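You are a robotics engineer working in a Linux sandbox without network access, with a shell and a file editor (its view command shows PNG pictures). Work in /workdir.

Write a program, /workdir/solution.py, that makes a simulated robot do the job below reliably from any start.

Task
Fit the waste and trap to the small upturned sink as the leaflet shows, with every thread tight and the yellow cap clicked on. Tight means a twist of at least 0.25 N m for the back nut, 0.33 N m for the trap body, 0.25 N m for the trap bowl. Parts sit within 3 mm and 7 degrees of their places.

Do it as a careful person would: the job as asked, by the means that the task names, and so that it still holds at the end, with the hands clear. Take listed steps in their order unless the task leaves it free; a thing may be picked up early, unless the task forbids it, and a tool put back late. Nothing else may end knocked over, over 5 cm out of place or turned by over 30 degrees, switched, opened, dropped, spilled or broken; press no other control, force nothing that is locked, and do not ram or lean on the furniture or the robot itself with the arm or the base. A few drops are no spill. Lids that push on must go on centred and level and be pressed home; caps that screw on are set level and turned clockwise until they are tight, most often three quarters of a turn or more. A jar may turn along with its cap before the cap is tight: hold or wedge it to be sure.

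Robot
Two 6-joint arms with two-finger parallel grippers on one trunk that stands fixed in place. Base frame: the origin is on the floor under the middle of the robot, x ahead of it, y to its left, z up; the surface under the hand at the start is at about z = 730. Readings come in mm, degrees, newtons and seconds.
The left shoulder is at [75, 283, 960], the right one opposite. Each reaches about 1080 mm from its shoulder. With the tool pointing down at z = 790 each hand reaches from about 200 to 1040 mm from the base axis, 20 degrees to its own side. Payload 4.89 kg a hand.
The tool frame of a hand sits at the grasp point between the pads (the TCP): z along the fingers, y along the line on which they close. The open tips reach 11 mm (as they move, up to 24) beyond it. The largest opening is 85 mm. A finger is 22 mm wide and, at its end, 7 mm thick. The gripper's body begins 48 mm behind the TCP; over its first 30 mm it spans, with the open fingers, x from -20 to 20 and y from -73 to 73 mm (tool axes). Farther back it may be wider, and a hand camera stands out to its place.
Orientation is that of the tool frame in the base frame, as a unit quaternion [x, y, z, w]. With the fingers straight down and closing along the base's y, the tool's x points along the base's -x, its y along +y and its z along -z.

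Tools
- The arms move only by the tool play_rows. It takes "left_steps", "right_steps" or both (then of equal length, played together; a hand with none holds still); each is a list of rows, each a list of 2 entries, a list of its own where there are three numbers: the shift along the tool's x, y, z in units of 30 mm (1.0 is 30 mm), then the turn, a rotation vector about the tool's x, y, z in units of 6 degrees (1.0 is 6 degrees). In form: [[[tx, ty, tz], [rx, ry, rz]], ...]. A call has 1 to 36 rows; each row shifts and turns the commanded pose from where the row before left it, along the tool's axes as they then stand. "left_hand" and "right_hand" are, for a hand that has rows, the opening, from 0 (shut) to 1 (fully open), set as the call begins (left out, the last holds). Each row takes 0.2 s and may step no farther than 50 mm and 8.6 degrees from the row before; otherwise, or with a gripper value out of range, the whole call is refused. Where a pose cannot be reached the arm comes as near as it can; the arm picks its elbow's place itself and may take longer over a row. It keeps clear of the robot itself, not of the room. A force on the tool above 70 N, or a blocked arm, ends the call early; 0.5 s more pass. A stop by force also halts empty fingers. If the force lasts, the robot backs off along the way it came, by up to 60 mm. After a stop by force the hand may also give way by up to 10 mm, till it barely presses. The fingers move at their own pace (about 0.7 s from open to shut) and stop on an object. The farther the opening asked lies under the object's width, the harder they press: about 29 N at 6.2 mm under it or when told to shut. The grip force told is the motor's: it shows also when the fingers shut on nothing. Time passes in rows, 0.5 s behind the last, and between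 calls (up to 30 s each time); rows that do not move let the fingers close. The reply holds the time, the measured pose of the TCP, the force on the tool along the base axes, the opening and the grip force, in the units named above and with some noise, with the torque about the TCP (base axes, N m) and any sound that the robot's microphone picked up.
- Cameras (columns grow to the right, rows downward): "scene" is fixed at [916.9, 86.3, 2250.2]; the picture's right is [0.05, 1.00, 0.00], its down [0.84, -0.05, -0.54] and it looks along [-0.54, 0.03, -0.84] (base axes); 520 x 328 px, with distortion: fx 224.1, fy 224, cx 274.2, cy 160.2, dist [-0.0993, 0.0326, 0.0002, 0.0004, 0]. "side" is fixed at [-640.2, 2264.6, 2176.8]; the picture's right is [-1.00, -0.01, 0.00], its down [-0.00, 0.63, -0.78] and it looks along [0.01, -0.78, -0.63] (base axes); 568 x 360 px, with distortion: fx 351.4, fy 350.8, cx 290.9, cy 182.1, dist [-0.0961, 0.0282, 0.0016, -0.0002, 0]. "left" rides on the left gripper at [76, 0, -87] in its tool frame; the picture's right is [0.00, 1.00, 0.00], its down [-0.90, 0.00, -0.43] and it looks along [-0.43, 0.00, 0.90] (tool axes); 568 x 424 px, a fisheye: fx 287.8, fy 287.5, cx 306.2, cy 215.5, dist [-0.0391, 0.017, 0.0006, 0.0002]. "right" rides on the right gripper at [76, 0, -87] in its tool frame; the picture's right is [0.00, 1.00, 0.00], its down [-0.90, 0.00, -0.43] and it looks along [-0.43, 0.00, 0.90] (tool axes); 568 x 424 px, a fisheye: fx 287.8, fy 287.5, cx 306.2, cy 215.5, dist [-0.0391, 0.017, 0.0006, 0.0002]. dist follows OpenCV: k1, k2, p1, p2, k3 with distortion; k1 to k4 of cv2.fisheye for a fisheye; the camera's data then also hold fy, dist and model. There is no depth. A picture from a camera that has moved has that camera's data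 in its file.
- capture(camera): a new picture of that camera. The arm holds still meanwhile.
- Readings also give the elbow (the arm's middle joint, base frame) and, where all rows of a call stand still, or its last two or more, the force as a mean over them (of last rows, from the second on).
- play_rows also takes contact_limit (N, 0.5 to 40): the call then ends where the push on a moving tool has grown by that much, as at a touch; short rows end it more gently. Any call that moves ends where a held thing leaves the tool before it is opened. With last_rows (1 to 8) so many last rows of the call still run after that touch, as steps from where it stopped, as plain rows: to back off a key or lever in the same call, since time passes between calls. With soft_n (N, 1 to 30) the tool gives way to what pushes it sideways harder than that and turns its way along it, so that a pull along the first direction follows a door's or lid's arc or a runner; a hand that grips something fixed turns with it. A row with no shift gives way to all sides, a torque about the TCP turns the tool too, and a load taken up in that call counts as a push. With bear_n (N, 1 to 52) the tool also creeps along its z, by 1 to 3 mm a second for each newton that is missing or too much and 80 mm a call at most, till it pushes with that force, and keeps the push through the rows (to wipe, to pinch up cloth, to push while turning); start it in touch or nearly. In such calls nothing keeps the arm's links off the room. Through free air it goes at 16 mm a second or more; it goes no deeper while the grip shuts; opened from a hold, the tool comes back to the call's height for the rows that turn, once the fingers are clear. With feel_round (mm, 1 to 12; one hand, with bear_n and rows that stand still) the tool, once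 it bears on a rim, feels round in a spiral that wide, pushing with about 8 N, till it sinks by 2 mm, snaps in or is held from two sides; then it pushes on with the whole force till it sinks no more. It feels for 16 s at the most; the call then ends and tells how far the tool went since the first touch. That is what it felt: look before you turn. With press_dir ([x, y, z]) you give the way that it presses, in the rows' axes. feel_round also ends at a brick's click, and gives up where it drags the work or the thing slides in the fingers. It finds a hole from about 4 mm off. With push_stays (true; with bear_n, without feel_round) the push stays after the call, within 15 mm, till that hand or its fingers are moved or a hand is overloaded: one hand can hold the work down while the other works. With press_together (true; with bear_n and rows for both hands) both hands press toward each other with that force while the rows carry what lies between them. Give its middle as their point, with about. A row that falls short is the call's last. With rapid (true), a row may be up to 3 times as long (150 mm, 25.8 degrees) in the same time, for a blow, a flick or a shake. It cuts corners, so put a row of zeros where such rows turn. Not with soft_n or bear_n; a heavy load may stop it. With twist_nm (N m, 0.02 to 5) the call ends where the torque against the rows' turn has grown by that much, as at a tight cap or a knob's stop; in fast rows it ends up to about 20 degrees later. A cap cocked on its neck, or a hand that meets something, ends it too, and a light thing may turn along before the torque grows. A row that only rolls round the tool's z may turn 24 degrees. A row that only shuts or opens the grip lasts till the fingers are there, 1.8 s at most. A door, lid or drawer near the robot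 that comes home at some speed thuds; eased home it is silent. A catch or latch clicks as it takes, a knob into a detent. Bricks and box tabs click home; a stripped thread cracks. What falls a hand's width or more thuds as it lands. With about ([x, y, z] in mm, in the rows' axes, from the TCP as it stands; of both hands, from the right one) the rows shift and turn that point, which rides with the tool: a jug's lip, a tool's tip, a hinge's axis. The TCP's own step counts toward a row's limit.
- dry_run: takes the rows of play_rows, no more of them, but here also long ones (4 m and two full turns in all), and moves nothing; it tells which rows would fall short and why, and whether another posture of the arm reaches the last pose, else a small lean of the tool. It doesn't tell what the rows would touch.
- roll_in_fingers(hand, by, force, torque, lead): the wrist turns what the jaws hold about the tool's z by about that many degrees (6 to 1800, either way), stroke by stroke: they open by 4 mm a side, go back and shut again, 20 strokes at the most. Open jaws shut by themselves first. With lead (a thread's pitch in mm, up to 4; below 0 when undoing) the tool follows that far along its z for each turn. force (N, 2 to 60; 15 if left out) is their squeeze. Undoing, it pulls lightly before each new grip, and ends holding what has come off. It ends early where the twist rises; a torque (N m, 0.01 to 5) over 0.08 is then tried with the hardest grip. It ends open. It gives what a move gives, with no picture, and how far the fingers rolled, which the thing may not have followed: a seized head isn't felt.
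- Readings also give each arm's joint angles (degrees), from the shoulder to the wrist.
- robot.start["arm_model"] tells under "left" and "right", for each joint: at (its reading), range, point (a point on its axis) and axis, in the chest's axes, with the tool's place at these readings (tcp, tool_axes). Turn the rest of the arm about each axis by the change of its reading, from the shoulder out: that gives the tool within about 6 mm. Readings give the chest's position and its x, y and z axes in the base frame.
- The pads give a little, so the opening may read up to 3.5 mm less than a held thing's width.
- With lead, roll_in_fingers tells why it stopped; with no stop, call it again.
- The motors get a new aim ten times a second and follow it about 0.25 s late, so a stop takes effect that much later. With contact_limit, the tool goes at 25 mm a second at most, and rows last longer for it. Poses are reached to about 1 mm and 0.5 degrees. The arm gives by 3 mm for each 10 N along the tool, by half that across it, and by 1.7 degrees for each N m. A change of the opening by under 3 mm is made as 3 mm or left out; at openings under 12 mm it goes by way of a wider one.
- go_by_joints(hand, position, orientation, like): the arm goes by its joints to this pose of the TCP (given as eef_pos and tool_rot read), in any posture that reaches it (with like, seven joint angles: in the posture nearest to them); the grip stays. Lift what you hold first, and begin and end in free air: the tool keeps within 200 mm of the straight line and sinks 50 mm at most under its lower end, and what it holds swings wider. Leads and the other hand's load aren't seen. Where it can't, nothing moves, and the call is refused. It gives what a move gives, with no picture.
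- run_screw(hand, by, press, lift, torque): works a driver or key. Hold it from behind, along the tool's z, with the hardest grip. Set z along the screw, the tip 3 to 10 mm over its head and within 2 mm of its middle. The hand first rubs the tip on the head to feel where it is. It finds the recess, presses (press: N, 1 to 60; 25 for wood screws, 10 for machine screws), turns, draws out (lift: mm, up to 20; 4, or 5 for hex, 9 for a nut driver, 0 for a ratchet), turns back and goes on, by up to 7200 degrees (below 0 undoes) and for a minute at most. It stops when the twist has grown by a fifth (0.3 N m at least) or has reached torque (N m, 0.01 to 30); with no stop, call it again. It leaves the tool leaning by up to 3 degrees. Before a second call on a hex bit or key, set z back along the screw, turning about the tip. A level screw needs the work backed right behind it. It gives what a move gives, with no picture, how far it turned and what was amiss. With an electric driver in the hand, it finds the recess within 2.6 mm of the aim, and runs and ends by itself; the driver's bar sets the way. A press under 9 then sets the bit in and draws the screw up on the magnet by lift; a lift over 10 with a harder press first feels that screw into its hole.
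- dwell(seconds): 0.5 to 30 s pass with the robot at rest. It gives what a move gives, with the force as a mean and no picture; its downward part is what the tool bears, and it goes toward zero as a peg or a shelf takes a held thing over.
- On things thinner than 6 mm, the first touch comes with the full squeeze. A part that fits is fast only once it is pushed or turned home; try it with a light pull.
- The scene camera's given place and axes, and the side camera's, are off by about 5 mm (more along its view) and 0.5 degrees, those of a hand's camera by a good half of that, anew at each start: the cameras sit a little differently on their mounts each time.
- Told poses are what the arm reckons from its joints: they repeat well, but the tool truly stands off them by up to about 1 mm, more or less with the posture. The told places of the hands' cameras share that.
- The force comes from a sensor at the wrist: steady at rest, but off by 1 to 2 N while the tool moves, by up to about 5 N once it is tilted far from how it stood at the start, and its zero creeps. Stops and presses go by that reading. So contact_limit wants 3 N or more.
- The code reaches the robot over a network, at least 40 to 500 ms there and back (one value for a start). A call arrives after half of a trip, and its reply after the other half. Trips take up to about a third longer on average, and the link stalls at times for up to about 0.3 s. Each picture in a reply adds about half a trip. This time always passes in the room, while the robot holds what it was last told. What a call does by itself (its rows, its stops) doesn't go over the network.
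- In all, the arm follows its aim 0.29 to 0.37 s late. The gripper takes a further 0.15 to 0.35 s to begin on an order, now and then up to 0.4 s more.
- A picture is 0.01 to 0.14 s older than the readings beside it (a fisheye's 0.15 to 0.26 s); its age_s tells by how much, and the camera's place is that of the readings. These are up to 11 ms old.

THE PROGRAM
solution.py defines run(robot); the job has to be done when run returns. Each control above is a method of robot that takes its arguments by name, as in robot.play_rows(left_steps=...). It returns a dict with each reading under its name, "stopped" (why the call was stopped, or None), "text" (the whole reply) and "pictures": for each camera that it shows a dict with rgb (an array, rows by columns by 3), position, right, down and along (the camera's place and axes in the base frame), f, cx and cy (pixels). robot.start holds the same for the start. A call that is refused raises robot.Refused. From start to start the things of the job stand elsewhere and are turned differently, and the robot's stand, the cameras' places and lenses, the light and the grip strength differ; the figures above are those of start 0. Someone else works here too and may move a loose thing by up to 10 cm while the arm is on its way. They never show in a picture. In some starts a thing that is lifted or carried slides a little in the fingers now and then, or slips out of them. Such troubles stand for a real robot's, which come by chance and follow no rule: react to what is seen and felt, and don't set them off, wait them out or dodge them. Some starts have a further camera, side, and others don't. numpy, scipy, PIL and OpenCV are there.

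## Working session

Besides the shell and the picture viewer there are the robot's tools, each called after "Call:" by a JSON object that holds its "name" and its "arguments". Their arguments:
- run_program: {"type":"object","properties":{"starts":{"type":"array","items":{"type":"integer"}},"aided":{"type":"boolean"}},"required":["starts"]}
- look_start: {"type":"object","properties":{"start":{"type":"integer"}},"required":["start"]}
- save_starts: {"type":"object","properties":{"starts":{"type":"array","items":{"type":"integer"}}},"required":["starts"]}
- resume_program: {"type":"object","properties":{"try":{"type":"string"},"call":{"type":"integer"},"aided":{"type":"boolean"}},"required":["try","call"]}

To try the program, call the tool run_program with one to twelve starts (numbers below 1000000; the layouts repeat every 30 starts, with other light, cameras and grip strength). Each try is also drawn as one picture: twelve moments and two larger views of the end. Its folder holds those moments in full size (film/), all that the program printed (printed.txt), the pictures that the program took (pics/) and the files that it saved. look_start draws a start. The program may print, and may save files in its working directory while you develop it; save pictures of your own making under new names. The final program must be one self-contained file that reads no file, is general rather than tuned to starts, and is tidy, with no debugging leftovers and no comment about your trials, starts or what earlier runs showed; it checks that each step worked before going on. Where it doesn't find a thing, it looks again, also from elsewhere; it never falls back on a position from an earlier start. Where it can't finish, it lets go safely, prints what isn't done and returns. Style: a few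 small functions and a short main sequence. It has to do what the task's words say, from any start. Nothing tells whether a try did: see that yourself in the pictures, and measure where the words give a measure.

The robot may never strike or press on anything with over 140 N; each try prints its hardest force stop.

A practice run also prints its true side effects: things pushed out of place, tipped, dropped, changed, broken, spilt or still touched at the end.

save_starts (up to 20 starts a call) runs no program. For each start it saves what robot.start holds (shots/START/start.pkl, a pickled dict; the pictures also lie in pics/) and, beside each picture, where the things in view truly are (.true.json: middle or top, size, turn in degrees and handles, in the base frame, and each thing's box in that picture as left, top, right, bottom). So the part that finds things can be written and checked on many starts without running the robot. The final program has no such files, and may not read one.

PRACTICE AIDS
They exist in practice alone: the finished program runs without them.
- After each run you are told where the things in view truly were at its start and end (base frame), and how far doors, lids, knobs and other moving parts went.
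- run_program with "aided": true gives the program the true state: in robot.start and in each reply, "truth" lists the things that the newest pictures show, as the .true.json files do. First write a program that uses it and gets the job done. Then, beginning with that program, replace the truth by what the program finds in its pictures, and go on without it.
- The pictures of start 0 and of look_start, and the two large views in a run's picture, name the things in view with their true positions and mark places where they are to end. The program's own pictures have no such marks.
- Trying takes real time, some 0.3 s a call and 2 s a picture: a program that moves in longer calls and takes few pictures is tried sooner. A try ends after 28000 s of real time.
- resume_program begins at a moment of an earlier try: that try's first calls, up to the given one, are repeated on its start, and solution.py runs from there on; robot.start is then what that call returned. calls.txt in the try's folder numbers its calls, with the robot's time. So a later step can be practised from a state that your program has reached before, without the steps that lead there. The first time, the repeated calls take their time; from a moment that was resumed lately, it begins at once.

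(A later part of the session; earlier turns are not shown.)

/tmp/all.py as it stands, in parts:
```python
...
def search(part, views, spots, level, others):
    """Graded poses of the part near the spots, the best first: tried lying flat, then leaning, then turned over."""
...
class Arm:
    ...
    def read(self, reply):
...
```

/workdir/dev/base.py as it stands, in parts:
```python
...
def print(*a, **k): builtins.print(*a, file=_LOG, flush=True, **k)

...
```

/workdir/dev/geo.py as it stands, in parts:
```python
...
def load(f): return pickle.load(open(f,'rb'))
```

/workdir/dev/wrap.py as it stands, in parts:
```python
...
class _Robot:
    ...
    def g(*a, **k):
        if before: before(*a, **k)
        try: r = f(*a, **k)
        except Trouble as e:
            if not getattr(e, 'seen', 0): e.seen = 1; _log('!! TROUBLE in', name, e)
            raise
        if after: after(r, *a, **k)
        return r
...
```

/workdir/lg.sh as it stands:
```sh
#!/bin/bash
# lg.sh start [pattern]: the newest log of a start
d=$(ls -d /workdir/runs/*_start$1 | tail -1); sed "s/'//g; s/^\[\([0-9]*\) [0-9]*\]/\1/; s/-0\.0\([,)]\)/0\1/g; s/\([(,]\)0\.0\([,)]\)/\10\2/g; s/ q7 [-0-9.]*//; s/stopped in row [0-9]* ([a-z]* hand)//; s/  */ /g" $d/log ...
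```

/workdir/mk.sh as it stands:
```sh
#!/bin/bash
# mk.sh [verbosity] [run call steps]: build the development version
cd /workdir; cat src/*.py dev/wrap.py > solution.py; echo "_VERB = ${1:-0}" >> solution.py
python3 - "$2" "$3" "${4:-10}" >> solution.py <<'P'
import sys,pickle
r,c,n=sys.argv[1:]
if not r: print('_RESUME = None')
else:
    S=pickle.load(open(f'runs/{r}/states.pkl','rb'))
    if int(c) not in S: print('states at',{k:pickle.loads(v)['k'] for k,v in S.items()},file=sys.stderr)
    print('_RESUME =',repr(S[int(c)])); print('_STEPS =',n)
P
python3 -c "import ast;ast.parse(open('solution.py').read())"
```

Call:
{"name": "run_program", "arguments": {"starts": [1,2,3,7,9,13,14,15,16,24,26,27], "aided": true}}

```text
start 1: the program ran to its end; ended at 833 s after 377 calls; force stops 0; side effects: none; picture: runs/044_start1/film.png
truly, at the start (base frame, mm): rubber washer middle [520.0, 220.0, 751.0], turned -90.0 degrees; overflow collar middle [631.0, 220.0, 751.0], turned 0.0 degrees; rubber washer middle [520.0, 305.0, 751.0], turned -90.0 degrees; tail seal middle [765.0, 231.0, 745.0], turned 100.0 degrees; dip tube middle [753.0, -237.0, 775.0], turned -111.0 degrees; trap seal middle [720.0, -150.0, 751.0], turned -90.0 degrees; back nut middle [563.0, 396.0, 737.0], turned 13.0 degrees; trap body middle [475.0, -263.0, 766.0], turned -90.0 degrees; trap bowl middle [644.0, -234.0, 764.0], turned 175.0 degrees; blanking cap middle [570.0, -283.0, 749.0], turned 148.0 degrees; small upturned sink middle [620.0, 35.0, 811.0], turned -90.0 degrees; wooden parts board middle [620.0, 35.0, 742.0], turned -90.0 degrees
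truly, at the end (base frame, mm): rubber washer middle [620.0, 37.0, 820.0], turned -65.0 degrees; overflow collar middle [620.0, 22.0, 834.0], turned -95.0 degrees; rubber washer middle [620.0, 38.0, 847.0], turned -53.0 degrees; tail seal middle [621.0, 37.0, 880.0], turned 88.0 degrees; dip tube middle [753.0, -237.0, 775.0], turned -111.0 degrees; trap seal middle [720.0, -150.0, 751.0], turned -90.0 degrees; back nut middle [620.0, 37.0, 857.0], turned 69.0 degrees; trap body middle [622.0, 40.0, 903.0], turned -109.0 degrees; trap bowl middle [644.0, -234.0, 764.0], turned 175.0 degrees; blanking cap middle [570.0, -283.0, 749.0], turned 148.0 degrees
Not fitted: trap body, dip tube, trap seal, trap bowl, yellow cap (the trap body would not go home).

start 2: the program ran to its end; ended at 1303 s after 600 calls; force stops 0; side effects: none; picture: runs/044_start2/film.png
truly, at the start (base frame, mm): rubber washer middle [370.0, 120.0, 751.0], turned -90.0 degrees; overflow collar middle [481.0, 120.0, 751.0], turned 0.0 degrees; rubber washer middle [370.0, 205.0, 751.0], turned -90.0 degrees; tail seal middle [571.0, 120.0, 745.0], turned -2.0 degrees; dip tube middle [353.0, -436.0, 744.0], turned -180.0 degrees; trap seal middle [570.0, -250.0, 751.0], turned -90.0 degrees; back nut middle [489.0, 283.0, 742.0], turned -28.0 degrees; trap body middle [370.0, -289.0, 773.0], turned -90.0 degrees; trap bowl middle [475.0, -250.0, 764.0], turned -90.0 degrees; blanking cap middle [511.0, -402.0, 739.0], turned -90.0 degrees; waste leaflet middle [798.0, -100.0, 863.0], turned -73.0 degrees; small upturned sink middle [470.0, -65.0, 811.0], turned -90.0 degrees; wooden parts board middle [470.0, -65.0, 742.0], turned -90.0 degrees
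truly, at the end (base frame, mm): rubber washer middle [471.0, -59.0, 847.0], turned -82.0 degrees; overflow collar middle [470.0, -74.0, 834.0], turned -94.0 degrees; rubber washer middle [471.0, -58.0, 820.0], turned -110.0 degrees; tail seal middle [471.0, -58.0, 880.0], turned 12.0 degrees; dip tube middle [470.0, -58.0, 925.0], turned 111.0 degrees; trap seal middle [471.0, -58.0, 924.0], turned 90.0 degrees; back nut middle [471.0, -58.0, 857.0], turned 163.0 degrees; trap body middle [471.0, -55.0, 903.0], turned -92.0 degrees; trap bowl middle [471.0, -58.0, 951.0], turned 81.0 degrees; blanking cap middle [473.0, 0.0, 930.0], turned -122.0 degrees

start 3: the program ran to its end; ended at 1370 s after 635 calls; force stops 0; side effects: none; picture: runs/044_start3/film.png
truly, at the start (base frame, mm): rubber washer middle [470.0, 120.0, 751.0], turned -90.0 degrees; overflow collar middle [591.0, 138.0, 751.0], turned -88.0 degrees; rubber washer middle [470.0, 205.0, 751.0], turned -90.0 degrees; tail seal middle [661.0, 114.0, 745.0], turned 43.0 degrees; dip tube middle [752.0, -140.0, 754.0], turned -20.0 degrees; trap seal middle [670.0, -250.0, 751.0], turned -90.0 degrees; back nut middle [633.0, 251.0, 747.0], turned 26.0 degrees; trap body middle [457.0, -271.0, 767.0], turned -180.0 degrees; trap bowl middle [571.0, -371.0, 764.0], turned 11.0 degrees; blanking cap middle [637.0, -384.0, 749.0], turned -8.0 degrees; small upturned sink middle [570.0, -65.0, 811.0], turned -90.0 degrees; wooden parts board middle [570.0, -65.0, 742.0], turned -90.0 degrees; waste leaflet middle [876.0, -148.0, 863.0], turned -94.0 degrees
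truly, at the end (base frame, mm): rubber washer middle [569.0, -57.0, 847.0], turned -79.0 degrees; overflow collar middle [570.0, -73.0, 834.0], turned -92.0 degrees; rubber washer middle [570.0, -58.0, 820.0], turned -107.0 degrees; tail seal middle [570.0, -57.0, 880.0], turned 46.0 degrees; dip tube middle [569.0, -58.0, 925.0], turned 28.0 degrees; trap seal middle [570.0, -57.0, 924.0], turned -165.0 degrees; back nut middle [570.0, -57.0, 857.0], turned 154.0 degrees; trap body middle [570.0, -54.0, 903.0], turned -94.0 degrees; trap bowl middle [570.0, -57.0, 951.0], turned -175.0 degrees; blanking cap middle [574.0, 0.0, 930.0], turned 48.0 degrees

start 7: the program ran to its end; ended at 837 s after 390 calls; force stops 0; side effects: none; picture: runs/044_start7/film.png
truly, at the start (base frame, mm): rubber washer middle [370.0, 220.0, 751.0], turned -90.0 degrees; overflow collar middle [484.0, 220.0, 751.0], turned -159.0 degrees; rubber washer middle [370.0, 305.0, 751.0], turned -90.0 degrees; tail seal middle [616.0, 256.0, 745.0], turned -115.0 degrees; dip tube middle [656.0, -245.0, 744.0], turned -97.0 degrees; trap seal middle [570.0, -150.0, 751.0], turned -90.0 degrees; back nut middle [515.0, 341.0, 747.0], turned -13.0 degrees; trap body middle [347.0, -183.0, 767.0], turned 61.0 degrees; trap bowl middle [475.0, -150.0, 764.0], turned -90.0 degrees; blanking cap middle [448.0, -323.0, 739.0], turned 90.0 degrees; small upturned sink middle [470.0, 35.0, 811.0], turned -90.0 degrees; waste leaflet middle [778.0, 6.0, 863.0], turned -89.0 degrees; wooden parts board middle [470.0, 35.0, 742.0], turned -90.0 degrees
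truly, at the end (base frame, mm): rubber washer middle [469.0, 32.0, 820.0], turned -77.0 degrees; overflow collar middle [469.0, 16.0, 834.0], turned -92.0 degrees; rubber washer middle [469.0, 32.0, 847.0], turned -117.0 degrees; tail seal middle [470.0, 32.0, 880.0], turned -123.0 degrees; dip tube middle [656.0, -247.0, 744.0], turned -97.0 degrees; trap seal middle [570.0, -150.0, 751.0], turned -90.0 degrees; back nut middle [470.0, 32.0, 857.0], turned 107.0 degrees; trap body middle [471.0, 35.0, 903.0], turned -108.0 degrees; trap bowl middle [475.0, -150.0, 764.0], turned -90.0 degrees; blanking cap middle [448.0, -323.0, 739.0], turned 90.0 degrees
Not fitted: trap body, dip tube, trap seal, trap bowl, yellow cap (the trap body would not go home).

start 9: the program ran to its end; ended at 1705 s after 786 calls; force stops 0; side effects: none; picture: runs/044_start9/film.png
truly, at the start (base frame, mm): rubber washer middle [370.0, 120.0, 751.0], turned -90.0 degrees; overflow collar middle [522.0, 153.0, 751.0], turned 114.0 degrees; rubber washer middle [370.0, 205.0, 751.0], turned -90.0 degrees; tail seal middle [625.0, 136.0, 743.0], turned 104.0 degrees; dip tube middle [658.0, -113.0, 744.0], turned -90.0 degrees; trap seal middle [570.0, -250.0, 751.0], turned -90.0 degrees; back nut middle [508.0, 245.0, 747.0], turned -91.0 degrees; trap body middle [399.0, -264.0, 767.0], turned -38.0 degrees; trap bowl middle [597.0, -408.0, 759.0], turned 137.0 degrees; blanking cap middle [522.0, -409.0, 739.0], turned -78.0 degrees; small upturned sink middle [470.0, -65.0, 811.0], turned -90.0 degrees; wooden parts board middle [470.0, -65.0, 742.0], turned -90.0 degrees; waste leaflet middle [794.0, -24.0, 863.0], turned -88.0 degrees
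truly, at the end (base frame, mm): rubber washer middle [467.0, -68.0, 820.0], turned -66.0 degrees; overflow collar middle [465.0, -85.0, 834.0], turned -94.0 degrees; rubber washer middle [468.0, -69.0, 847.0], turned -96.0 degrees; tail seal middle [467.0, -69.0, 880.0], turned 87.0 degrees; dip tube middle [467.0, -69.0, 925.0], turned -116.0 degrees; trap seal middle [467.0, -68.0, 924.0], turned -72.0 degrees; back nut middle [467.0, -69.0, 857.0], turned 8.0 degrees; trap body middle [467.0, -65.0, 903.0], turned -95.0 degrees; trap bowl middle [467.0, -69.0, 951.0], turned -158.0 degrees; blanking cap middle [472.0, -11.0, 930.0], turned 53.0 degrees
Not fitted: yellow cap (the right arm fell short).

start 13: the program ran to its end; ended at 815 s after 355 calls; force stops 0; side effects: none; picture: runs/044_start13/film.png
truly, at the start (base frame, mm): rubber washer middle [320.0, 170.0, 751.0], turned -90.0 degrees; overflow collar middle [431.0, 170.0, 751.0], turned 0.0 degrees; rubber washer middle [320.0, 255.0, 751.0], turned -90.0 degrees; tail seal middle [538.0, 192.0, 745.0], turned 93.0 degrees; dip tube middle [495.0, -329.0, 775.0], turned -176.0 degrees; trap seal middle [520.0, -200.0, 751.0], turned -90.0 degrees; back nut middle [350.0, 339.0, 737.0], turned 163.0 degrees; trap body middle [321.0, -345.0, 765.0], turned 150.0 degrees; trap bowl middle [315.0, -200.0, 764.0], turned -94.0 degrees; blanking cap middle [590.0, -113.0, 741.0], turned 96.0 degrees; small upturned sink middle [420.0, -15.0, 811.0], turned -90.0 degrees; waste leaflet middle [745.0, -41.0, 863.0], turned -95.0 degrees; wooden parts board middle [420.0, -15.0, 742.0], turned -90.0 degrees; palm brush middle [630.0, 725.0, 774.0], turned 90.0 degrees
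truly, at the end (base frame, mm): rubber washer middle [421.0, -15.0, 820.0], turned -74.0 degrees; overflow collar middle [421.0, -31.0, 834.0], turned -87.0 degrees; rubber washer middle [445.0, 131.0, 744.0], turned -38.0 degrees; tail seal middle [538.0, 192.0, 745.0], turned 93.0 degrees; dip tube middle [495.0, -329.0, 775.0], turned -176.0 degrees; trap seal middle [520.0, -200.0, 751.0], turned -90.0 degrees; back nut middle [350.0, 339.0, 737.0], turned 163.0 degrees; trap body middle [321.0, -345.0, 765.0], turned 150.0 degrees; trap bowl middle [315.0, -200.0, 764.0], turned -94.0 degrees
Not fitted: upper washer, back nut, tail seal, trap body, dip tube, trap seal, trap bowl, yellow cap (the fingers missed the upper washer).

start 14: the program ran to its end; ended at 1380 s after 583 calls; force stops 0; side effects: none; picture: runs/044_start14/film.png
truly, at the start (base frame, mm): rubber washer middle [470.0, 120.0, 751.0], turned -90.0 degrees; overflow collar middle [638.0, 160.0, 751.0], turned -95.0 degrees; rubber washer middle [470.0, 205.0, 751.0], turned -90.0 degrees; tail seal middle [709.0, 161.0, 745.0], turned -11.0 degrees; dip tube middle [688.0, -417.0, 765.0], turned 104.0 degrees; trap seal middle [670.0, -250.0, 751.0], turned -90.0 degrees; back nut middle [489.0, 283.0, 737.0], turned -67.0 degrees; trap body middle [470.0, -290.0, 773.0], turned -90.0 degrees; trap bowl middle [598.0, -281.0, 764.0], turned -84.0 degrees; blanking cap middle [453.0, -423.0, 739.0], turned 171.0 degrees; small upturned sink middle [570.0, -65.0, 811.0], turned -90.0 degrees; wooden parts board middle [570.0, -65.0, 742.0], turned -90.0 degrees
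truly, at the end (base frame, mm): rubber washer middle [563.0, -64.0, 820.0], turned -64.0 degrees; overflow collar middle [561.0, -80.0, 834.0], turned -98.0 degrees; rubber washer middle [563.0, -65.0, 847.0], turned -37.0 degrees; tail seal middle [563.0, -65.0, 880.0], turned -10.0 degrees; dip tube middle [563.0, -64.0, 925.0], turned 104.0 degrees; trap seal middle [570.0, -63.0, 933.0], turned -94.0 degrees; back nut middle [563.0, -64.0, 857.0], turned 141.0 degrees; trap body middle [563.0, -61.0, 903.0], turned -97.0 degrees; trap bowl middle [589.0, -282.0, 764.0], turned -85.0 degrees; blanking cap middle [453.0, -423.0, 739.0], turned 171.0 degrees
Not fitted: trap seal, trap bowl, yellow cap (the fingers missed the trap seal).

start 15: the program ran to its end; ended at 840 s after 382 calls; force stops 0; side effects: none; picture: runs/044_start15/film.png
truly, at the start (base frame, mm): rubber washer middle [470.0, 220.0, 751.0], turned -90.0 degrees; overflow collar middle [581.0, 220.0, 751.0], turned 0.0 degrees; rubber washer middle [470.0, 305.0, 751.0], turned -90.0 degrees; tail seal middle [676.0, 223.0, 745.0], turned 93.0 degrees; dip tube middle [473.0, -347.0, 744.0], turned -2.0 degrees; trap seal middle [670.0, -150.0, 751.0], turned -90.0 degrees; back nut middle [571.0, 400.0, 737.0], turned 32.0 degrees; trap body middle [470.0, -190.0, 773.0], turned -90.0 degrees; trap bowl middle [594.0, -312.0, 759.0], turned -176.0 degrees; blanking cap middle [762.0, -196.0, 739.0], turned -91.0 degrees; small upturned sink middle [570.0, 35.0, 811.0], turned -90.0 degrees; wooden parts board middle [570.0, 35.0, 742.0], turned -90.0 degrees
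truly, at the end (base frame, mm): rubber washer middle [570.0, 37.0, 820.0], turned -110.0 degrees; overflow collar middle [568.0, 22.0, 834.0], turned -95.0 degrees; rubber washer middle [569.0, 37.0, 847.0], turned -8.0 degrees; tail seal middle [570.0, 37.0, 880.0], turned 88.0 degrees; dip tube middle [473.0, -347.0, 744.0], turned -2.0 degrees; trap seal middle [670.0, -150.0, 751.0], turned -90.0 degrees; back nut middle [569.0, 37.0, 857.0], turned 107.0 degrees; trap body middle [570.0, 40.0, 903.0], turned -109.0 degrees; trap bowl middle [595.0, -313.0, 759.0], turned -176.0 degrees; blanking cap middle [762.0, -196.0, 739.0], turned -91.0 degrees
Not fitted: trap body, dip tube, trap seal, trap bowl, yellow cap (the trap body would not go home).

start 16: the program ran to its end; ended at 865 s after 390 calls; force stops 0; side effects: none; picture: runs/044_start16/film.png
truly, at the start (base frame, mm): rubber washer middle [520.0, 220.0, 751.0], turned -90.0 degrees; overflow collar middle [631.0, 220.0, 751.0], turned 0.0 degrees; rubber washer middle [520.0, 305.0, 751.0], turned -90.0 degrees; tail seal middle [763.0, 205.0, 745.0], turned -147.0 degrees; dip tube middle [586.0, -322.0, 765.0], turned -79.0 degrees; trap seal middle [720.0, -150.0, 751.0], turned -90.0 degrees; back nut middle [562.0, 399.0, 737.0], turned -103.0 degrees; trap body middle [471.0, -152.0, 766.0], turned -17.0 degrees; trap bowl middle [625.0, -150.0, 764.0], turned -90.0 degrees; blanking cap middle [675.0, -321.0, 739.0], turned -170.0 degrees; small upturned sink middle [620.0, 35.0, 811.0], turned -90.0 degrees; wooden parts board middle [620.0, 35.0, 742.0], turned -90.0 degrees
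truly, at the end (base frame, mm): rubber washer middle [620.0, 35.0, 820.0], turned -92.0 degrees; overflow collar middle [621.0, 19.0, 834.0], turned -92.0 degrees; rubber washer middle [620.0, 35.0, 847.0], turned -80.0 degrees; tail seal middle [621.0, 35.0, 880.0], turned -157.0 degrees; dip tube middle [586.0, -322.0, 765.0], turned -79.0 degrees; trap seal middle [720.0, -150.0, 751.0], turned -90.0 degrees; back nut middle [621.0, 35.0, 857.0], turned -39.0 degrees; trap body middle [622.0, 38.0, 903.0], turned -108.0 degrees; trap bowl middle [625.0, -150.0, 764.0], turned -90.0 degrees; blanking cap middle [675.0, -321.0, 739.0], turned -170.0 degrees
Not fitted: trap body, dip tube, trap seal, trap bowl, yellow cap (the trap body would not go home).

start 24: the program ran to its end; ended at 1050 s after 483 calls; force stops 0; side effects: none; picture: runs/044_start24/film.png
truly, at the start (base frame, mm): rubber washer middle [520.0, 70.0, 751.0], turned -90.0 degrees; overflow collar middle [683.0, 83.0, 751.0], turned -18.0 degrees; rubber washer middle [520.0, 155.0, 751.0], turned -90.0 degrees; tail seal middle [768.0, 84.0, 745.0], turned -17.0 degrees; dip tube middle [551.0, -315.0, 775.0], turned -159.0 degrees; trap seal middle [720.0, -300.0, 751.0], turned -90.0 degrees; back nut middle [671.0, 235.0, 737.0], turned -20.0 degrees; trap body middle [592.0, -469.0, 760.0], turned 8.0 degrees; trap bowl middle [640.0, -358.0, 764.0], turned -160.0 degrees; blanking cap middle [510.0, -456.0, 741.0], turned 174.0 degrees; small upturned sink middle [620.0, -115.0, 811.0], turned -90.0 degrees; wooden parts board middle [620.0, -115.0, 742.0], turned -90.0 degrees
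truly, at the end (base frame, mm): rubber washer middle [620.0, -116.0, 847.0], turned -63.0 degrees; overflow collar middle [622.0, -131.0, 834.0], turned -90.0 degrees; rubber washer middle [621.0, -115.0, 820.0], turned -73.0 degrees; tail seal middle [621.0, -116.0, 880.0], turned -14.0 degrees; dip tube middle [551.0, -315.0, 775.0], turned -159.0 degrees; trap seal middle [720.0, -300.0, 751.0], turned -90.0 degrees; back nut middle [621.0, -116.0, 857.0], turned 168.0 degrees; trap body middle [606.0, -496.0, 757.0], turned 0.0 degrees; trap bowl middle [640.0, -358.0, 764.0], turned -160.0 degrees; blanking cap middle [510.0, -456.0, 741.0], turned 174.0 degrees
Not fitted: trap body, dip tube, trap seal, trap bowl, yellow cap (the trap body would not go home).

start 26: the program ran to its end; ended at 1453 s after 659 calls; force stops 0; side effects: none; picture: runs/044_start26/film.png
truly, at the start (base frame, mm): rubber washer middle [470.0, 220.0, 751.0], turned -90.0 degrees; overflow collar middle [581.0, 220.0, 751.0], turned 0.0 degrees; rubber washer middle [470.0, 305.0, 751.0], turned -90.0 degrees; tail seal middle [675.0, 265.0, 745.0], turned -90.0 degrees; dip tube middle [753.0, 14.0, 753.0], turned 96.0 degrees; trap seal middle [670.0, -150.0, 751.0], turned -90.0 degrees; back nut middle [659.0, 349.0, 747.0], turned 154.0 degrees; trap body middle [487.0, -215.0, 767.0], turned -139.0 degrees; trap bowl middle [686.0, -314.0, 759.0], turned -33.0 degrees; blanking cap middle [573.0, -148.0, 749.0], turned 164.0 degrees; small upturned sink middle [570.0, 35.0, 811.0], turned -90.0 degrees; wooden parts board middle [570.0, 35.0, 742.0], turned -90.0 degrees
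truly, at the end (base frame, mm): rubber washer middle [564.0, 30.0, 847.0], turned -68.0 degrees; overflow collar middle [563.0, 14.0, 834.0], turned -94.0 degrees; rubber washer middle [564.0, 30.0, 820.0], turned -108.0 degrees; tail seal middle [563.0, 30.0, 880.0], turned -93.0 degrees; dip tube middle [564.0, 29.0, 925.0], turned 128.0 degrees; trap seal middle [654.0, -161.0, 751.0], turned -127.0 degrees; back nut middle [564.0, 30.0, 857.0], turned -86.0 degrees; trap body middle [564.0, 33.0, 903.0], turned -94.0 degrees; trap bowl middle [686.0, -321.0, 754.0], turned -32.0 degrees; blanking cap middle [563.0, -153.0, 749.0], turned 163.0 degrees
Not fitted: trap seal, trap bowl, yellow cap (stopped in row 3 (right hand): the held thing left the tool; the commanded pose is now the measured one).

start 27: the program ran to its end; ended at 1630 s after 689 calls; force stops 0; side effects: none; picture: runs/044_start27/film.png
truly, at the start (base frame, mm): rubber washer middle [420.0, 220.0, 751.0], turned -90.0 degrees; overflow collar middle [586.0, 239.0, 751.0], turned -90.0 degrees; rubber washer middle [420.0, 305.0, 751.0], turned -90.0 degrees; tail seal middle [647.0, 211.0, 745.0], turned 88.0 degrees; dip tube middle [646.0, -284.0, 775.0], turned -95.0 degrees; trap seal middle [620.0, -150.0, 751.0], turned -90.0 degrees; back nut middle [564.0, 364.0, 745.0], turned -102.0 degrees; trap body middle [431.0, -269.0, 767.0], turned -39.0 degrees; trap bowl middle [503.0, -148.0, 764.0], turned -55.0 degrees; blanking cap middle [525.0, -299.0, 741.0], turned -155.0 degrees; small upturned sink middle [520.0, 35.0, 811.0], turned -90.0 degrees; wooden parts board middle [520.0, 35.0, 742.0], turned -90.0 degrees; waste leaflet middle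 [811.0, 89.0, 863.0], turned -96.0 degrees
truly, at the end (base frame, mm): rubber washer middle [518.0, 37.0, 820.0], turned -166.0 degrees; overflow collar middle [516.0, 21.0, 834.0], turned -91.0 degrees; rubber washer middle [517.0, 38.0, 847.0], turned -79.0 degrees; tail seal middle [517.0, 37.0, 880.0], turned 81.0 degrees; dip tube middle [517.0, 37.0, 925.0], turned -96.0 degrees; trap seal middle [517.0, 38.0, 924.0], turned 134.0 degrees; back nut middle [517.0, 37.0, 857.0], turned 112.0 degrees; trap body middle [517.0, 41.0, 903.0], turned -92.0 degrees; trap bowl middle [517.0, 37.0, 951.0], turned 120.0 degrees; blanking cap middle [519.0, 95.0, 930.0], turned -40.0 degrees
```

```bash
cd /workdir; for s in 1 7 15 16 2 3 9 14 26 27; do echo "--- $s"; ./lg.sh $s 'screwed' 200 | sed -n 2p; ./lg.sh $s 'trap body' 150 | grep -E 'mis|in hand' | tail -3; done
```

```text
--- 1
370 screwed True total 1112 [0.06, 0.12, 0.28, 0.37, 0.42, 0.44, 0.51] Tz 0.58 (1.1,3.1,17.3) t1 y-111 err(0.2,0.9,-3.9) tt0 ty-109
305 examine trap body v85 0.59 (0.2,0.8,28.0) t1 y-140 err(0.4,-0.2,0.8) tt0 ty-139 mis(0,7.0,0.8,-42.6)
376 examine trap body v88 0.56 (0.6,2.5,21.0) t0 y-109 err(-0.3,0.4,-0.2) tt0 ty-109 mis(0,0.0,0,-12.2)
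--- 7
383 screwed True total 1112 [0.06, 0.1, 0.27, 0.37, 0.38, 0.41, 0.56] Tz 0.56 (0.1,-2.5,17.5) t0 y-110 err(0.4,-0.2,-3.0) tt0 ty-108
318 examine trap body v90 0.53 (1.3,0.1,29.1) t1 y-133 err(-0.5,-0.3,2.5) tt0 ty-132 mis(0,8.1,1.1,-41.7)
389 examine trap body v93 0.50 (-0.4,-2.6,21.0) t0 y-108 err(-0.2,-0.3,0.5) tt0 ty-108 mis(0,0.0,0,-14.4)
--- 15
375 screwed True total 1112 [0.08, 0.14, 0.23, 0.37, 0.41, 0.38, 0.59] Tz 0.59 (-0.9,4.0,17.0) t1 y-110 err(0.9,2.3,-4.1) tt0 ty-109
310 examine trap body v92 0.58 (1.7,0.3,28.3) t1 y-138 err(0.5,0.9,1.1) tt0 ty-138 mis(0,7.3,0.7,-45.9)
381 examine trap body v95 0.58 (-0.4,3.0,21.0) t0 y-109 err(1.3,1.3,-0.2) tt0 ty-109 mis(0,0.0,0,-14.6)
--- 16
383 screwed True total 1110 [0.08, 0.17, 0.23, 0.26, 0.38, 0.46, 0.68] Tz 0.68 (1.8,-0.6,17.3) t0 y-109 err(0.9,-1.1,-4.3) tt0 ty-108
318 examine trap body v94 0.59 (0.7,-0.4,28.2) t1 y-140 err(0,0.3,0.6) tt0 ty-140 mis(0,7.2,0.9,-47.4)
389 examine trap body v97 0.57 (0.9,1.0,21.0) t0 y-108 err(-0.1,0.4,-0.6) tt0 ty-108 mis(0,0.0,0,-15.0)
--- 2
371 screwed True total 1096 [0.04, 0.04, 0.1, 0.15, 0.36, 0.51, 0.59] Tz 0.59 (2.2,2.9,20.4) t0 y-90 err(0.1,-0.4,-0.6) tt0 ty-90
310 examine trap body v89 0.58 (1.4,1.1,28.2) t1 y-142 err(-0.5,-0.1,1.2) tt0 ty-142 mis(0,7.2,0.9,-51.2)
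377 examine trap body v92 0.55 (2.1,3.8,21.0) t0 y-90 err(0,0.6,0) tt0 ty-90 mis(0,0.0,0,1.3)
--- 3
394 screwed True total 1096 [0.03, 0.13, 0.18, 0.26, 0.37, 0.45, 0.52] Tz 0.52 (-1.6,4.2,17.4) t0 y-95 err(0.5,0.4,-3.7) tt0 ty-94
340 examine trap body v94 0.60 (-1.7,2.9,27.7) t1 y160 err(0.7,0.5,0.6) tt0 ty160 mis(0,6.7,1.0,-106.9)
400 examine trap body v97 0.58 (-0.7,4.3,21.0) t0 y-94 err(1.3,0.5,-0.1) tt0 ty-94 mis(0,0.0,0,0.7)
--- 9
433 screwed True total 1096 [0.02, 0.1, 0.13, 0.19, 0.29, 0.41, 0.52] Tz 0.52 (-1.2,-4.9,19.6) t1 y-93 err(1.0,-0.2,-1.3) tt0 ty-92
371 examine trap body v102 0.61 (0.8,0.8,27.7) t1 y-141 err(0,0.4,0.8) tt0 ty-141 mis(0,6.7,0.8,-49.6)
439 examine trap body v105 0.58 (-2.3,-4.6,21.0) t0 y-92 err(-0.1,0.1,0.1) tt0 ty-92 mis(0,0.0,0,-0.6)
--- 14
361 screwed True total 1097 [0.04, 0.06, 0.25, 0.32, 0.34, 0.39, 0.57] Tz 0.57 (-0.4,1.2,16.4) t1 y-97 err(0.3,-1.3,-5.2) tt0 ty-96
307 examine trap body v86 0.53 (-1.3,1.8,28.6) t1 y159 err(-1.5,-0.4,0.9) tt0 ty159 mis(0,7.6,1.4,-105.9)
367 examine trap body v89 0.52 (-0.7,2.0,21.0) t0 y-96 err(-0.2,-0.6,-0.6) tt0 ty-96 mis(0,0.0,0,-0.3)
--- 26
357 screwed True total 1096 [0.03, 0.14, 0.18, 0.26, 0.36, 0.25, 0.49] Tz 0.49 (1.4,0.6,16.2) t1 y-95 err(2.8,0,-4.3) tt0 ty-93
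303 examine trap body v85 0.61 (0.3,0.3,27.6) t1 y160 err(0.9,0.1,1.1) tt0 ty160 mis(0,6.6,1.1,-104.5)
363 examine trap body v88 0.59 (0.5,0.8,21.0) t0 y-93 err(1.7,0.2,0.5) tt0 ty-93 mis(0,0.0,0,2.2)
--- 27
477 screwed True total 1094 [0.04, 0.05, 0.04, 0.11, 0.19, 0.39, 0.5] Tz 0.50 (-1.6,0,20.6) t0 y-90 err(1.0,0.8,0) tt0 ty-90
417 examine trap body v115 0.60 (-0.3,1.9,28.3) t1 y-134 err(0.2,0.9,1.7) tt0 ty-135 mis(0,7.3,0.9,-43.7)
483 examine trap body v118 0.58 (-2.2,0.5,21.0) t0 y-90 err(0.4,1.3,0.4) tt0 ty-90 mis(0,0.0,0,0.4)
```

```bash
cd /workdir; ./lg.sh 1 | sed -n '/DONE tail seal/,/screwed/p' | cut -c1-150 | tail -14; sed -n '290,298p' runs/044_start1/calls.txt | cut -c1-200; ./lg.sh 2 | sed -n '/DONE tail seal/,/screwed/p' | cut -c1-150 | tail -8;  sed -n '295,303p' runs/044_start2/calls.txt | cut -c1-200
```

```text
267 picked w 47.2 (-144.3,-293.3,-89.8) t90 y-69 err(0.8,-0.4,1.0) tt90 ty-90
270 in hand v77 w 47.2 slid (0.9,0,0.6) (0,1.5,0.4) (-109.8,-259.8,-94.1) t0 y-60 err(1.0,-1.1,0.6) tt1 ty-60
271 letting go (-109.3,-259.4,-108.0) t0 y-60 err(2.5,0.2,0.8) tt0 ty-61 w 47.2
279 examine trap body v80 0.59 (-111.3,-259.3,-109.0) t0 y-61 err(0.5,0.4,-0.2) tt0 ty-61 
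279 plan seat_goals open 70 room 8.4 tilt 0 yaw -61 -> (0,0,28) tilt 0 yaw -80 room 8.4
285 picked w 54.7 (-110.7,-259.5,-83.9) t0 y-61 err(1.2,0.2,-0.1) tt0 ty-61
288 in hand v82 w 54.7 slid (-0.1,0,0.2) (0,-0.2,-0.7) (0.3,-0.2,51.8) t0 y-80 err(1.0,-0.3,-0.5) tt0 ty-80
292 mouth (0,0.0)
294 {bear_n: 8, feel_round: 4} 2 (0.5,1.5,50.4) F (-6.6,1.1,6.9) Tz 0.0 w 54.7 
297 letting go (1.1,1.3,27.3) t0 y-139 err(1.2,0.4,0) tt0 ty-140 w 54.7
305 work moved (0.5,0.9) err (0.7,0.2) sinkyaw -93 collar -96.8 true -95
305 work moved (-0.4,-0.1) err (0.4,0.1) sinkyaw -93 collar -96.9 true -95
305 examine trap body v85 0.59 (0.2,0.8,28.0) t1 y-140 err(0.4,-0.2,0.8) tt0 ty-139 mis(0,7.0,0.8,-42.6)
370 screwed True total 1112 [0.06, 0.12, 0.28, 0.37, 0.42, 0.44, 0.51] Tz 0.58 (1.1,3.1,17.3) t1 y-111 err(0.2,0.9,-3.9) tt0 ty-109
290 655.1 s play_rows
291 656.2 s play_rows
292 657.4 s play_rows
293 658.7 s play_rows
294 676.2 s play_rows
295 677.3 s play_rows
296 679.0 s play_rows
297 680.2 s play_rows
298 682.0 s play_rows
291 picked w 54.8 (-99.8,-228.1,-85.3) t0 y-90 err(0.1,-0.4,-0.3) tt0 ty-90
294 in hand v86 w 54.8 slid (0.8,0,-0.5) (0,-0.6,0.1) (1.7,0.9,51.8) t0 y-76 err(0,-0.4,-0.2) tt1 ty-76
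298 mouth (0,0.0)
302 letting go (2.4,1.0,27.6) t0 y-142 err(0.5,-0.3,0.6) tt0 ty-142 w 54.8
310 work moved (0.8,0) err (0.5,0.3) sinkyaw -90 collar -90.3 true -93
310 work moved (-0.1,-0.1) err (0.3,0.2) sinkyaw -90 collar -90.3 true -93
310 examine trap body v89 0.58 (1.4,1.1,28.2) t1 y-142 err(-0.5,-0.1,1.2) tt0 ty-142 mis(0,7.2,0.9,-51.2)
371 screwed True total 1096 [0.04, 0.04, 0.1, 0.15, 0.36, 0.51, 0.59] Tz 0.59 (2.2,2.9,20.4) t0 y-90 err(0.1,-0.4,-0.6) tt0 ty-90
295 668.9 s play_rows
296 670.0 s play_rows
297 671.2 s play_rows
298 672.3 s play_rows
299 673.7 s play_rows
300 674.9 s play_rows
301 676.5 s play_rows
302 677.7 s play_rows
303 679.3 s play_rows
```

```bash
cd /workdir; for s in 1 7 15 16 2 3 9 14 26 27; do echo "--- $s: $(./lg.sh $s | sed -n '/DONE tail seal/,/screwed/p' | grep -E 'mouth|feel|bears|letting' | tail -3 | cut -c1-100 | tr '\n' '|')"; done; for s in 1 7 15 16 2 3 9 14 26 27 13 24; do ./lg.sh $s 'feel_round' | cut -c1-90 | sed "s/^/$s: /"; done
```

```text
--- 1: 292 mouth (0,0.0)|294 {bear_n: 8, feel_round: 4} 2 (0.5,1.5,50.4) F (-6.6,1.1,6.9) Tz 0.0 w 54.7 |297 letting go (1.1,1.3,27.3) t0 y-139 err(1.2,0.4,0) tt0 ty-140 w 54.7|
--- 7: 302 bears (-2.1,0.1,3.5) (0.06,0.08,-0.03)|306 mouth (0.4,0.7)|310 letting go (1.4,-0.3,30.0) t1 y-132 err(-0.5,-0.6,3.5) tt0 ty-132 w 54.9|
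--- 15: 298 mouth (0,0.0)|302 letting go (1.2,0.3,28.2) t0 y-139 err(0.1,0.9,1.0) tt0 ty-138 w 54.8|
--- 16: 285 letting go (-109.3,-179.3,-107.0) t0 y0 err(2.2,0.5,1.4) tt1 ty1 w 48.0|306 mouth (0,0.0)|310 letting go (2.8,-0.5,29.1) t0 y-139 err(2.1,0.1,1.5) tt0 ty-140 w 54.8|
--- 2: 298 mouth (0,0.0)|302 letting go (2.4,1.0,27.6) t0 y-142 err(0.5,-0.3,0.6) tt0 ty-142 w 54.8|
--- 3: 324 bears (0.7,-0.9,1.9) (0.05,-0.01,-0.00)|328 mouth (-1.0,1.0)|332 letting go (-1.5,2.3,26.5) t0 y161 err(0.8,-0.1,-0.6) tt0 ty160 w 55.0|
--- 9: 355 bears (-0.4,-0.3,3.5) (0.08,0.06,-0.00)|359 mouth (-0.3,0.7)|363 letting go (2.4,0.8,28.9) t0 y-141 err(1.6,0.5,2.0) tt0 ty-141 w 54.8|
--- 14: 291 bears (0.3,0.8,6.8) (0.12,-0.12,0.01)|295 mouth (0.6,0.5)|299 letting go (0.4,0.6,26.4) t2 y158 err(0.2,-1.6,-1.1) tt0 ty159 w 54.8|
--- 26: 270 letting go (-90.6,-260.1,-106.0) t0 y-135 err(1.4,-1.4,3.5) tt1 ty-135 w 47.7|291 mouth (0,0.0)|295 letting go (0.4,0.7,27.4) t1 y160 err(1.1,0.5,1.0) tt0 ty160 w 54.7|
--- 27: 401 bears (-0.4,0.3,1.8) (0.09,-0.10,0.02)|405 mouth (0.7,0.4)|409 letting go (1.6,2.4,28.1) t0 y-134 err(2.1,1.4,1.5) tt0 ty-135 w 54.7|
1: 294 {bear_n: 8, feel_round: 4} 2 (0.5,1.5,50.4) F (-6.6,1.1,6.9) Tz 0.0 w 54.7 
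2: 413 {bear_n: 8, feel_round: 4} 2 (1.3,1.7,81.3) F (-0.4,-0.1,2.4) Tz 0.01 w 27.3 : it sank
3: 455 {bear_n: 8, feel_round: 4} 2 (0.3,3.3,82.5) F (0,1.0,1.5) Tz 0.02 w 28.1 : it sank and
9: 492 {bear_n: 8, feel_round: 4} 2 (-5.1,-8.2,82.9) F (-0.3,0.6,0.4) Tz -0.01 w 27.5 : it sa
9: 651 {bear_n: 8, feel_round: 4} 2 (1.9,52.3,69.1) F (0.2,-0.4,1.0) Tz -0.05 w 21.6 : it san
14: 384 {bear_n: 8, feel_round: 4} 2 (-0.6,1.3,83.9) F (0.5,0.3,1.1) Tz -0.02 w 28.0 : it sank
27: 169 {bear_n: 8, feel_round: 4} 2 (0.5,1.1,-1.2) F (1.1,3.0,8.2) Tz 0.02 w 55.6 
```

```bash
cd /workdir; for r in 044 040 039 038 037 036 035 034 033; do for d in runs/${r}_start*; do [ -f $d/log.txt ] || continue; python3 - $d <<'E'
import sys,re
L=open(sys.argv[1]+'/log.txt').read().split('\n')
for i,l in enumerate(L):
    if 'screwed' in l and ' ty' in l:
        h=[x for x in L[:i] if 'in hand' in x]; g=[x for x in L[:i] if 'letting go' in x]; w=[x for x in L[i:] if 'sinkyaw' in x]; w0=[x for x in L[:i] if 'sinkyaw' in x]; e=[x for x in L[i:] if 'examine trap body' in x]
        f=lambda p,x: re.search(p,x).group(1) if x and re.search(p,x) else '?'
        print(sys.argv[1][5:],'set',f(r' ty(\S+)',h[-1] if h else ''),'go',f(r' ty(\S+)',g[-1] if g else ''),'total',f(r'total (\d+)',l),'end',f(r' ty(\S+)',e[0] if e else ''),'sink',f(r'sinkyaw (\S+)',w0[-1] if w0 else ''),f(r'sinkyaw (\S+)',w[0] if w else ''))
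E
done; done
```

```text
044_start1 set -80 go -140 total 1112 end -109 sink -93 -93
044_start14 set -82 go 159 total 1097 end -96 sink -91 -91
044_start15 set -78 go -138 total 1112 end -109 sink -90 -92
044_start16 set -79 go -140 total 1110 end -108 sink -90 -90
044_start2 set -76 go -142 total 1096 end -90 sink -90 -91
044_start26 set -80 go 160 total 1096 end -93 sink -90 -90
044_start27 set -77 go -135 total 1094 end -90 sink -91 -91
044_start3 set -80 go 160 total 1096 end -94 sink -90 -91
044_start7 set -78 go -132 total 1112 end -108 sink -90 -92
044_start9 set -78 go -141 total 1096 end -92 sink -90 -91
040_start13 set -79 go ? total 1098 end -94 sink -91 -92
040_start2 set -76 go ? total 1095 end -90 sink -91 -93
040_start27 set -75 go ? total 1095 end -90 sink -89 -90
040_start7 set -73 go ? total 1098 end -89 sink -90 -91
040_start9 set -76 go ? total 1098 end -92 sink -90 -91
034_start0 set -81 go ? total 1098 end -96 sink -91 -94
034_start11 set -76 go ? total 1098 end -92 sink -88 -89
034_start20 set -81 go ? total 1095 end -95 sink -91 -92
```

```bash
cd /workdir; cat > st.sh <<'E'
#!/bin/bash
# st.sh run: resume points of a run
python3 -c "
import pickle,sys
S=pickle.load(open('/workdir/runs/$1/states.pkl','rb')); print({k:pickle.loads(v)['k'] for k,v in S.items()})"
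E
chmod +x st.sh; for s in 15 16 7 1; do ./st.sh 044_start$s; done; ./mk.sh 3 044_start15 0 1 2>/dev/null; ./lg.sh 15 | sed -n '/DONE tail seal/,/screwed/p' | cut -c1-150 | head -12
```

```text
{74: 0, 97: 0, 103: 0, 109: 0, 115: 1, 138: 1, 144: 2, 166: 2, 172: 3, 197: 3, 248: 3, 255: 4, 272: 4, 278: 5, 304: 5, 375: 5}
{74: 0, 97: 0, 103: 0, 109: 1, 132: 1, 138: 2, 160: 2, 166: 3, 191: 3, 239: 3, 245: 4, 262: 4, 268: 5, 287: 5, 312: 5, 383: 5}
{72: 0, 95: 0, 101: 1, 124: 1, 130: 2, 152: 2, 158: 3, 183: 3, 229: 3, 236: 4, 253: 4, 259: 5, 278: 5, 312: 5, 383: 5}
{62: 0, 85: 0, 91: 1, 114: 1, 120: 2, 142: 2, 148: 3, 173: 3, 224: 3, 231: 4, 248: 4, 254: 5, 273: 5, 299: 5, 370: 5}
278 == DONE tail seal
285 examine trap body v87 0.59 (-99.5,-226.9,-109.0) t0 y-90 err(1.3,1.5,-0.2) tt0 ty-90 
285 plan seat_goals open 70 room 8.4 tilt 0 yaw -90 -> (1,0,28) tilt 0 yaw -79 room 8.4
291 picked w 54.8 (-99.8,-226.9,-84.2) t0 y-90 err(0.1,1.6,-0.3) tt0 ty-90
294 in hand v89 w 54.8 slid (-0.4,0,-0.6) (0,-0.8,0.7) (1.7,0.9,52.6) t0 y-79 err(0,1.3,0.4) tt1 ty-78
298 mouth (0,0.0)
302 letting go (1.2,0.3,28.2) t0 y-139 err(0.1,0.9,1.0) tt0 ty-138 w 54.8
310 work moved (0.9,0) err (1.6,1.1) sinkyaw -90 collar -92.4 true -93
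310 work moved (-0.1,0) err (1.5,1.1) sinkyaw -90 collar -92.1 true -93
310 examine trap body v92 0.58 (1.7,0.3,28.3) t1 y-138 err(0.5,0.9,1.1) tt0 ty-138 mis(0,7.3,0.7,-45.9)
375 screwed True total 1112 [0.08, 0.14, 0.23, 0.37, 0.41, 0.38, 0.59] Tz 0.59 (-0.9,4.0,17.0) t1 y-110 err(0.9,2.3,-4.1) tt0 ty-109
```

```bash
cd /workdir; ./mk.sh 3 044_start15 278 1
```

```text
(no output)
```

Call:
{"name": "resume_program", "arguments": {"try": "runs/044_start15", "call": 278, "aided": true}}

```text
start 15: the program ran to its end; ended at 854 s after 103 calls; force stops 0; side effects: none; picture: runs/045_start15/film.png
truly, at the start (base frame, mm): rubber washer middle [470.0, 220.0, 751.0], turned -90.0 degrees; overflow collar middle [581.0, 220.0, 751.0], turned 0.0 degrees; rubber washer middle [470.0, 305.0, 751.0], turned -90.0 degrees; tail seal middle [676.0, 223.0, 745.0], turned 93.0 degrees; dip tube middle [473.0, -347.0, 744.0], turned -2.0 degrees; trap seal middle [670.0, -150.0, 751.0], turned -90.0 degrees; back nut middle [571.0, 400.0, 737.0], turned 32.0 degrees; trap body middle [470.0, -190.0, 773.0], turned -90.0 degrees; trap bowl middle [594.0, -312.0, 759.0], turned -176.0 degrees; blanking cap middle [762.0, -196.0, 739.0], turned -91.0 degrees; small upturned sink middle [570.0, 35.0, 811.0], turned -90.0 degrees; wooden parts board middle [570.0, 35.0, 742.0], turned -90.0 degrees
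truly, at the end (base frame, mm): rubber washer middle [573.0, 35.0, 820.0], turned -112.0 degrees; overflow collar middle [572.0, 20.0, 834.0], turned -96.0 degrees; rubber washer middle [573.0, 35.0, 847.0], turned -9.0 degrees; tail seal middle [573.0, 34.0, 880.0], turned 87.0 degrees; dip tube middle [473.0, -347.0, 744.0], turned -2.0 degrees; trap seal middle [670.0, -150.0, 751.0], turned -90.0 degrees; back nut middle [573.0, 35.0, 857.0], turned 105.0 degrees; trap body middle [573.0, 39.0, 903.0], turned -95.0 degrees; trap bowl middle [595.0, -313.0, 759.0], turned -176.0 degrees; blanking cap middle [762.0, -196.0, 739.0], turned -91.0 degrees
```

```bash
cd /workdir; ./lg.sh 15 | sed -n '/in hand/,$p' | grep -v '^[0-9]* F' | cut -c1-130 | awk 'NR<45 || /screwed|examine/' 
```

```text
295 in hand v5 w 54.8 slid (-0.3,0,-0.9) (0,-0.9,0.7) (1.8,-0.2,52.7) t1 y-79 err(0.1,1.2,0.5) tt0 ty-78
297 {} 2 (1.3,0.7,59.5) F (-1.3,0.8,0.1) Tz 0.04 w 54.8 
298 {} 2 (1.0,-0.2,58.7) F (-1.5,-0.4,3.0) Tz 0.07 w 54.8 
299 {} 2 (0.3,0.3,55.4) F (-0.8,0.2,-0.6) Tz 0.01 w 54.8 
299 mouth (0,0.0)
300 {contact_limit: 4} 2 (0.2,0.4,54.1) F (-0.9,0.3,0.1) Tz 0.0 w 54.8 : the force 
301 {bear_n: 8, feel_round: 4} 2 (0.6,1.5,48.5) F (-5.6,4.5,9.1) Tz -0.05 w 54.8 
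302 {bear_n: 8} 2 (0.8,1.4,48.5) F (-5.8,3.2,7.6) Tz 0.06 w 54.8 
303 {bear_n: 8, twist_nm: 0.3} 4 (1.9,1.1,48.1) F (-0.4,3.4,5.1) Tz 0.07 w 54.8 
304 {bear_n: 1} 2 (1.9,1.1,48.1) F (0.1,3.7,1.4) Tz 0.07 w 54.8 
304 letting go (2.0,1.1,26.4) t0 y-139 err(-0.1,0.6,-0.8) tt0 ty-138 w 54.8
305 {} 1 (1.9,1.1,48.1) F (-0.4,-0.1,0.5) Tz 0.02 w 70.4 
312 work moved (1.6,0.6) err (1.4,0.8) sinkyaw -91 collar -94.0 true -94
312 work moved (0,0.2) err (1.4,1.0) sinkyaw -91 collar -94.1 true -94
312 examine trap body v8 0.58 (2.5,1.2,28.2) t1 y-138 err(0.3,0.8,1.0) tt0 ty-138 mis(0,7.2,0.8,-43.6)
314 {} 2 (2.7,1.3,91.0) F (0,-0.1,0.7) Tz 0.02 w 70.4 
315 {contact_limit: 6} 9 (2.9,1.5,50.0) F (-0.3,0.2,0.8) Tz 0.02 w 70.4 
316 {} 1 (2.8,1.6,50.1) F (-1.0,0.5,1.3) Tz 0.03 w 54.8 
316 hold w 54.8 (0,0.0,22.7) (0.00,0.00,-1.00)
317 {bear_n: 8, twist_nm: 0.3} 10 (1.3,1.6,49.2) F (-5.2,-0.6,5.5) Tz 0.07 w 54.8 
318 {bear_n: 1} 2 (1.9,1.7,49.3) F (-4.5,-1.4,1.7) Tz 0.06 w 54.8 
319 {} 1 (1.9,1.7,49.3) F (-0.3,-0.1,0.7) Tz 0.02 w 70.4 
322 {} 2 (2.4,1.5,89.9) F (0.3,0.8,0.6) Tz 0.01 w 70.4 
323 {contact_limit: 6} 8 (2.3,2.4,50.0) F (0,0.2,1.2) Tz 0.02 w 70.4 
324 {} 1 (2.4,2.3,50.3) F (1.1,-0.7,1.6) Tz 0.01 w 54.8 
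324 hold w 54.8 (0,0.0,22.7) (0.00,0.00,-1.00)
325 {bear_n: 8, twist_nm: 0.3} 10 (3.8,3.5,49.3) F (4.4,2.4,7.7) Tz 0.08 w 54.8 
326 {bear_n: 1} 2 (3.3,3.1,49.3) F (3.4,2.8,1.3) Tz 0.07 w 54.8 
327 {} 1 (3.3,3.2,49.3) F (-0.3,-0.5,0.5) Tz 0.02 w 70.4 
330 {} 2 (3.4,3.2,88.5) F (-0.4,-0.6,1.3) Tz -0.01 w 70.4 
331 {contact_limit: 6} 8 (3.2,3.0,49.9) F (0,-0.2,1.2) Tz 0.03 w 70.4 
332 {} 1 (3.2,3.0,50.1) F (-0.3,0,2.1) Tz 0.02 w 54.8 
332 hold w 54.8 (0,0.0,22.7) (0.00,0.00,-1.00)
333 {bear_n: 8, twist_nm: 0.3} 11 (2.5,2.7,48.9) F (-4.0,-4.2,6.5) Tz 0.07 w 54.8 
334 {bear_n: 1} 2 (2.5,2.7,48.9) F (-2.7,-1.9,1.1) Tz 0.07 w 54.8 
335 {} 1 (3.4,3.0,50.2) F (-0.4,-0.5,1.1) Tz 0.01 w 70.4 
338 {} 2 (1.9,2.8,88.0) F (-0.5,-0.6,1.1) Tz 0.0 w 70.4 
339 {contact_limit: 6} 9 (2.5,2.1,47.0) F (-0.5,0.1,1.2) Tz 0.01 w 70.4 
340 {} 1 (2.3,2.4,47.2) F (-1.2,1.3,1.9) Tz 0.05 w 54.8 
340 hold w 54.8 (0,0.0,22.7) (0.00,0.00,-1.00)
341 {bear_n: 8, twist_nm: 0.3} 11 (4.8,2.1,46.1) F (3.2,1.3,7.5) Tz 0.1 w 54.8 
342 {bear_n: 1} 2 (3.7,1.5,45.9) F (0.8,2.3,1.0) Tz 0.07 w 54.8 
343 {} 1 (3.3,1.5,45.9) F (0.3,-0.1,0.5) Tz 0.04 w 70.4 
346 {} 2 (4.1,1.8,86.2) F (-1.2,0.1,0.2) Tz 0.04 w 70.4 
374 screwed True total 1100 [0.08, 0.13, 0.15, 0.42, 0.43, 0.36, 0.6] Tz 0.60 (2.5,2.4,16.9) t0 y-97 err(0.7,1.8,-4.3) tt0 ty-95
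380 examine trap body v11 0.56 (3.2,1.1,21.0) t0 y-95 err(1.3,0.5,-0.2) tt0 ty-95 mis(0,0.0,0,1.2)
```

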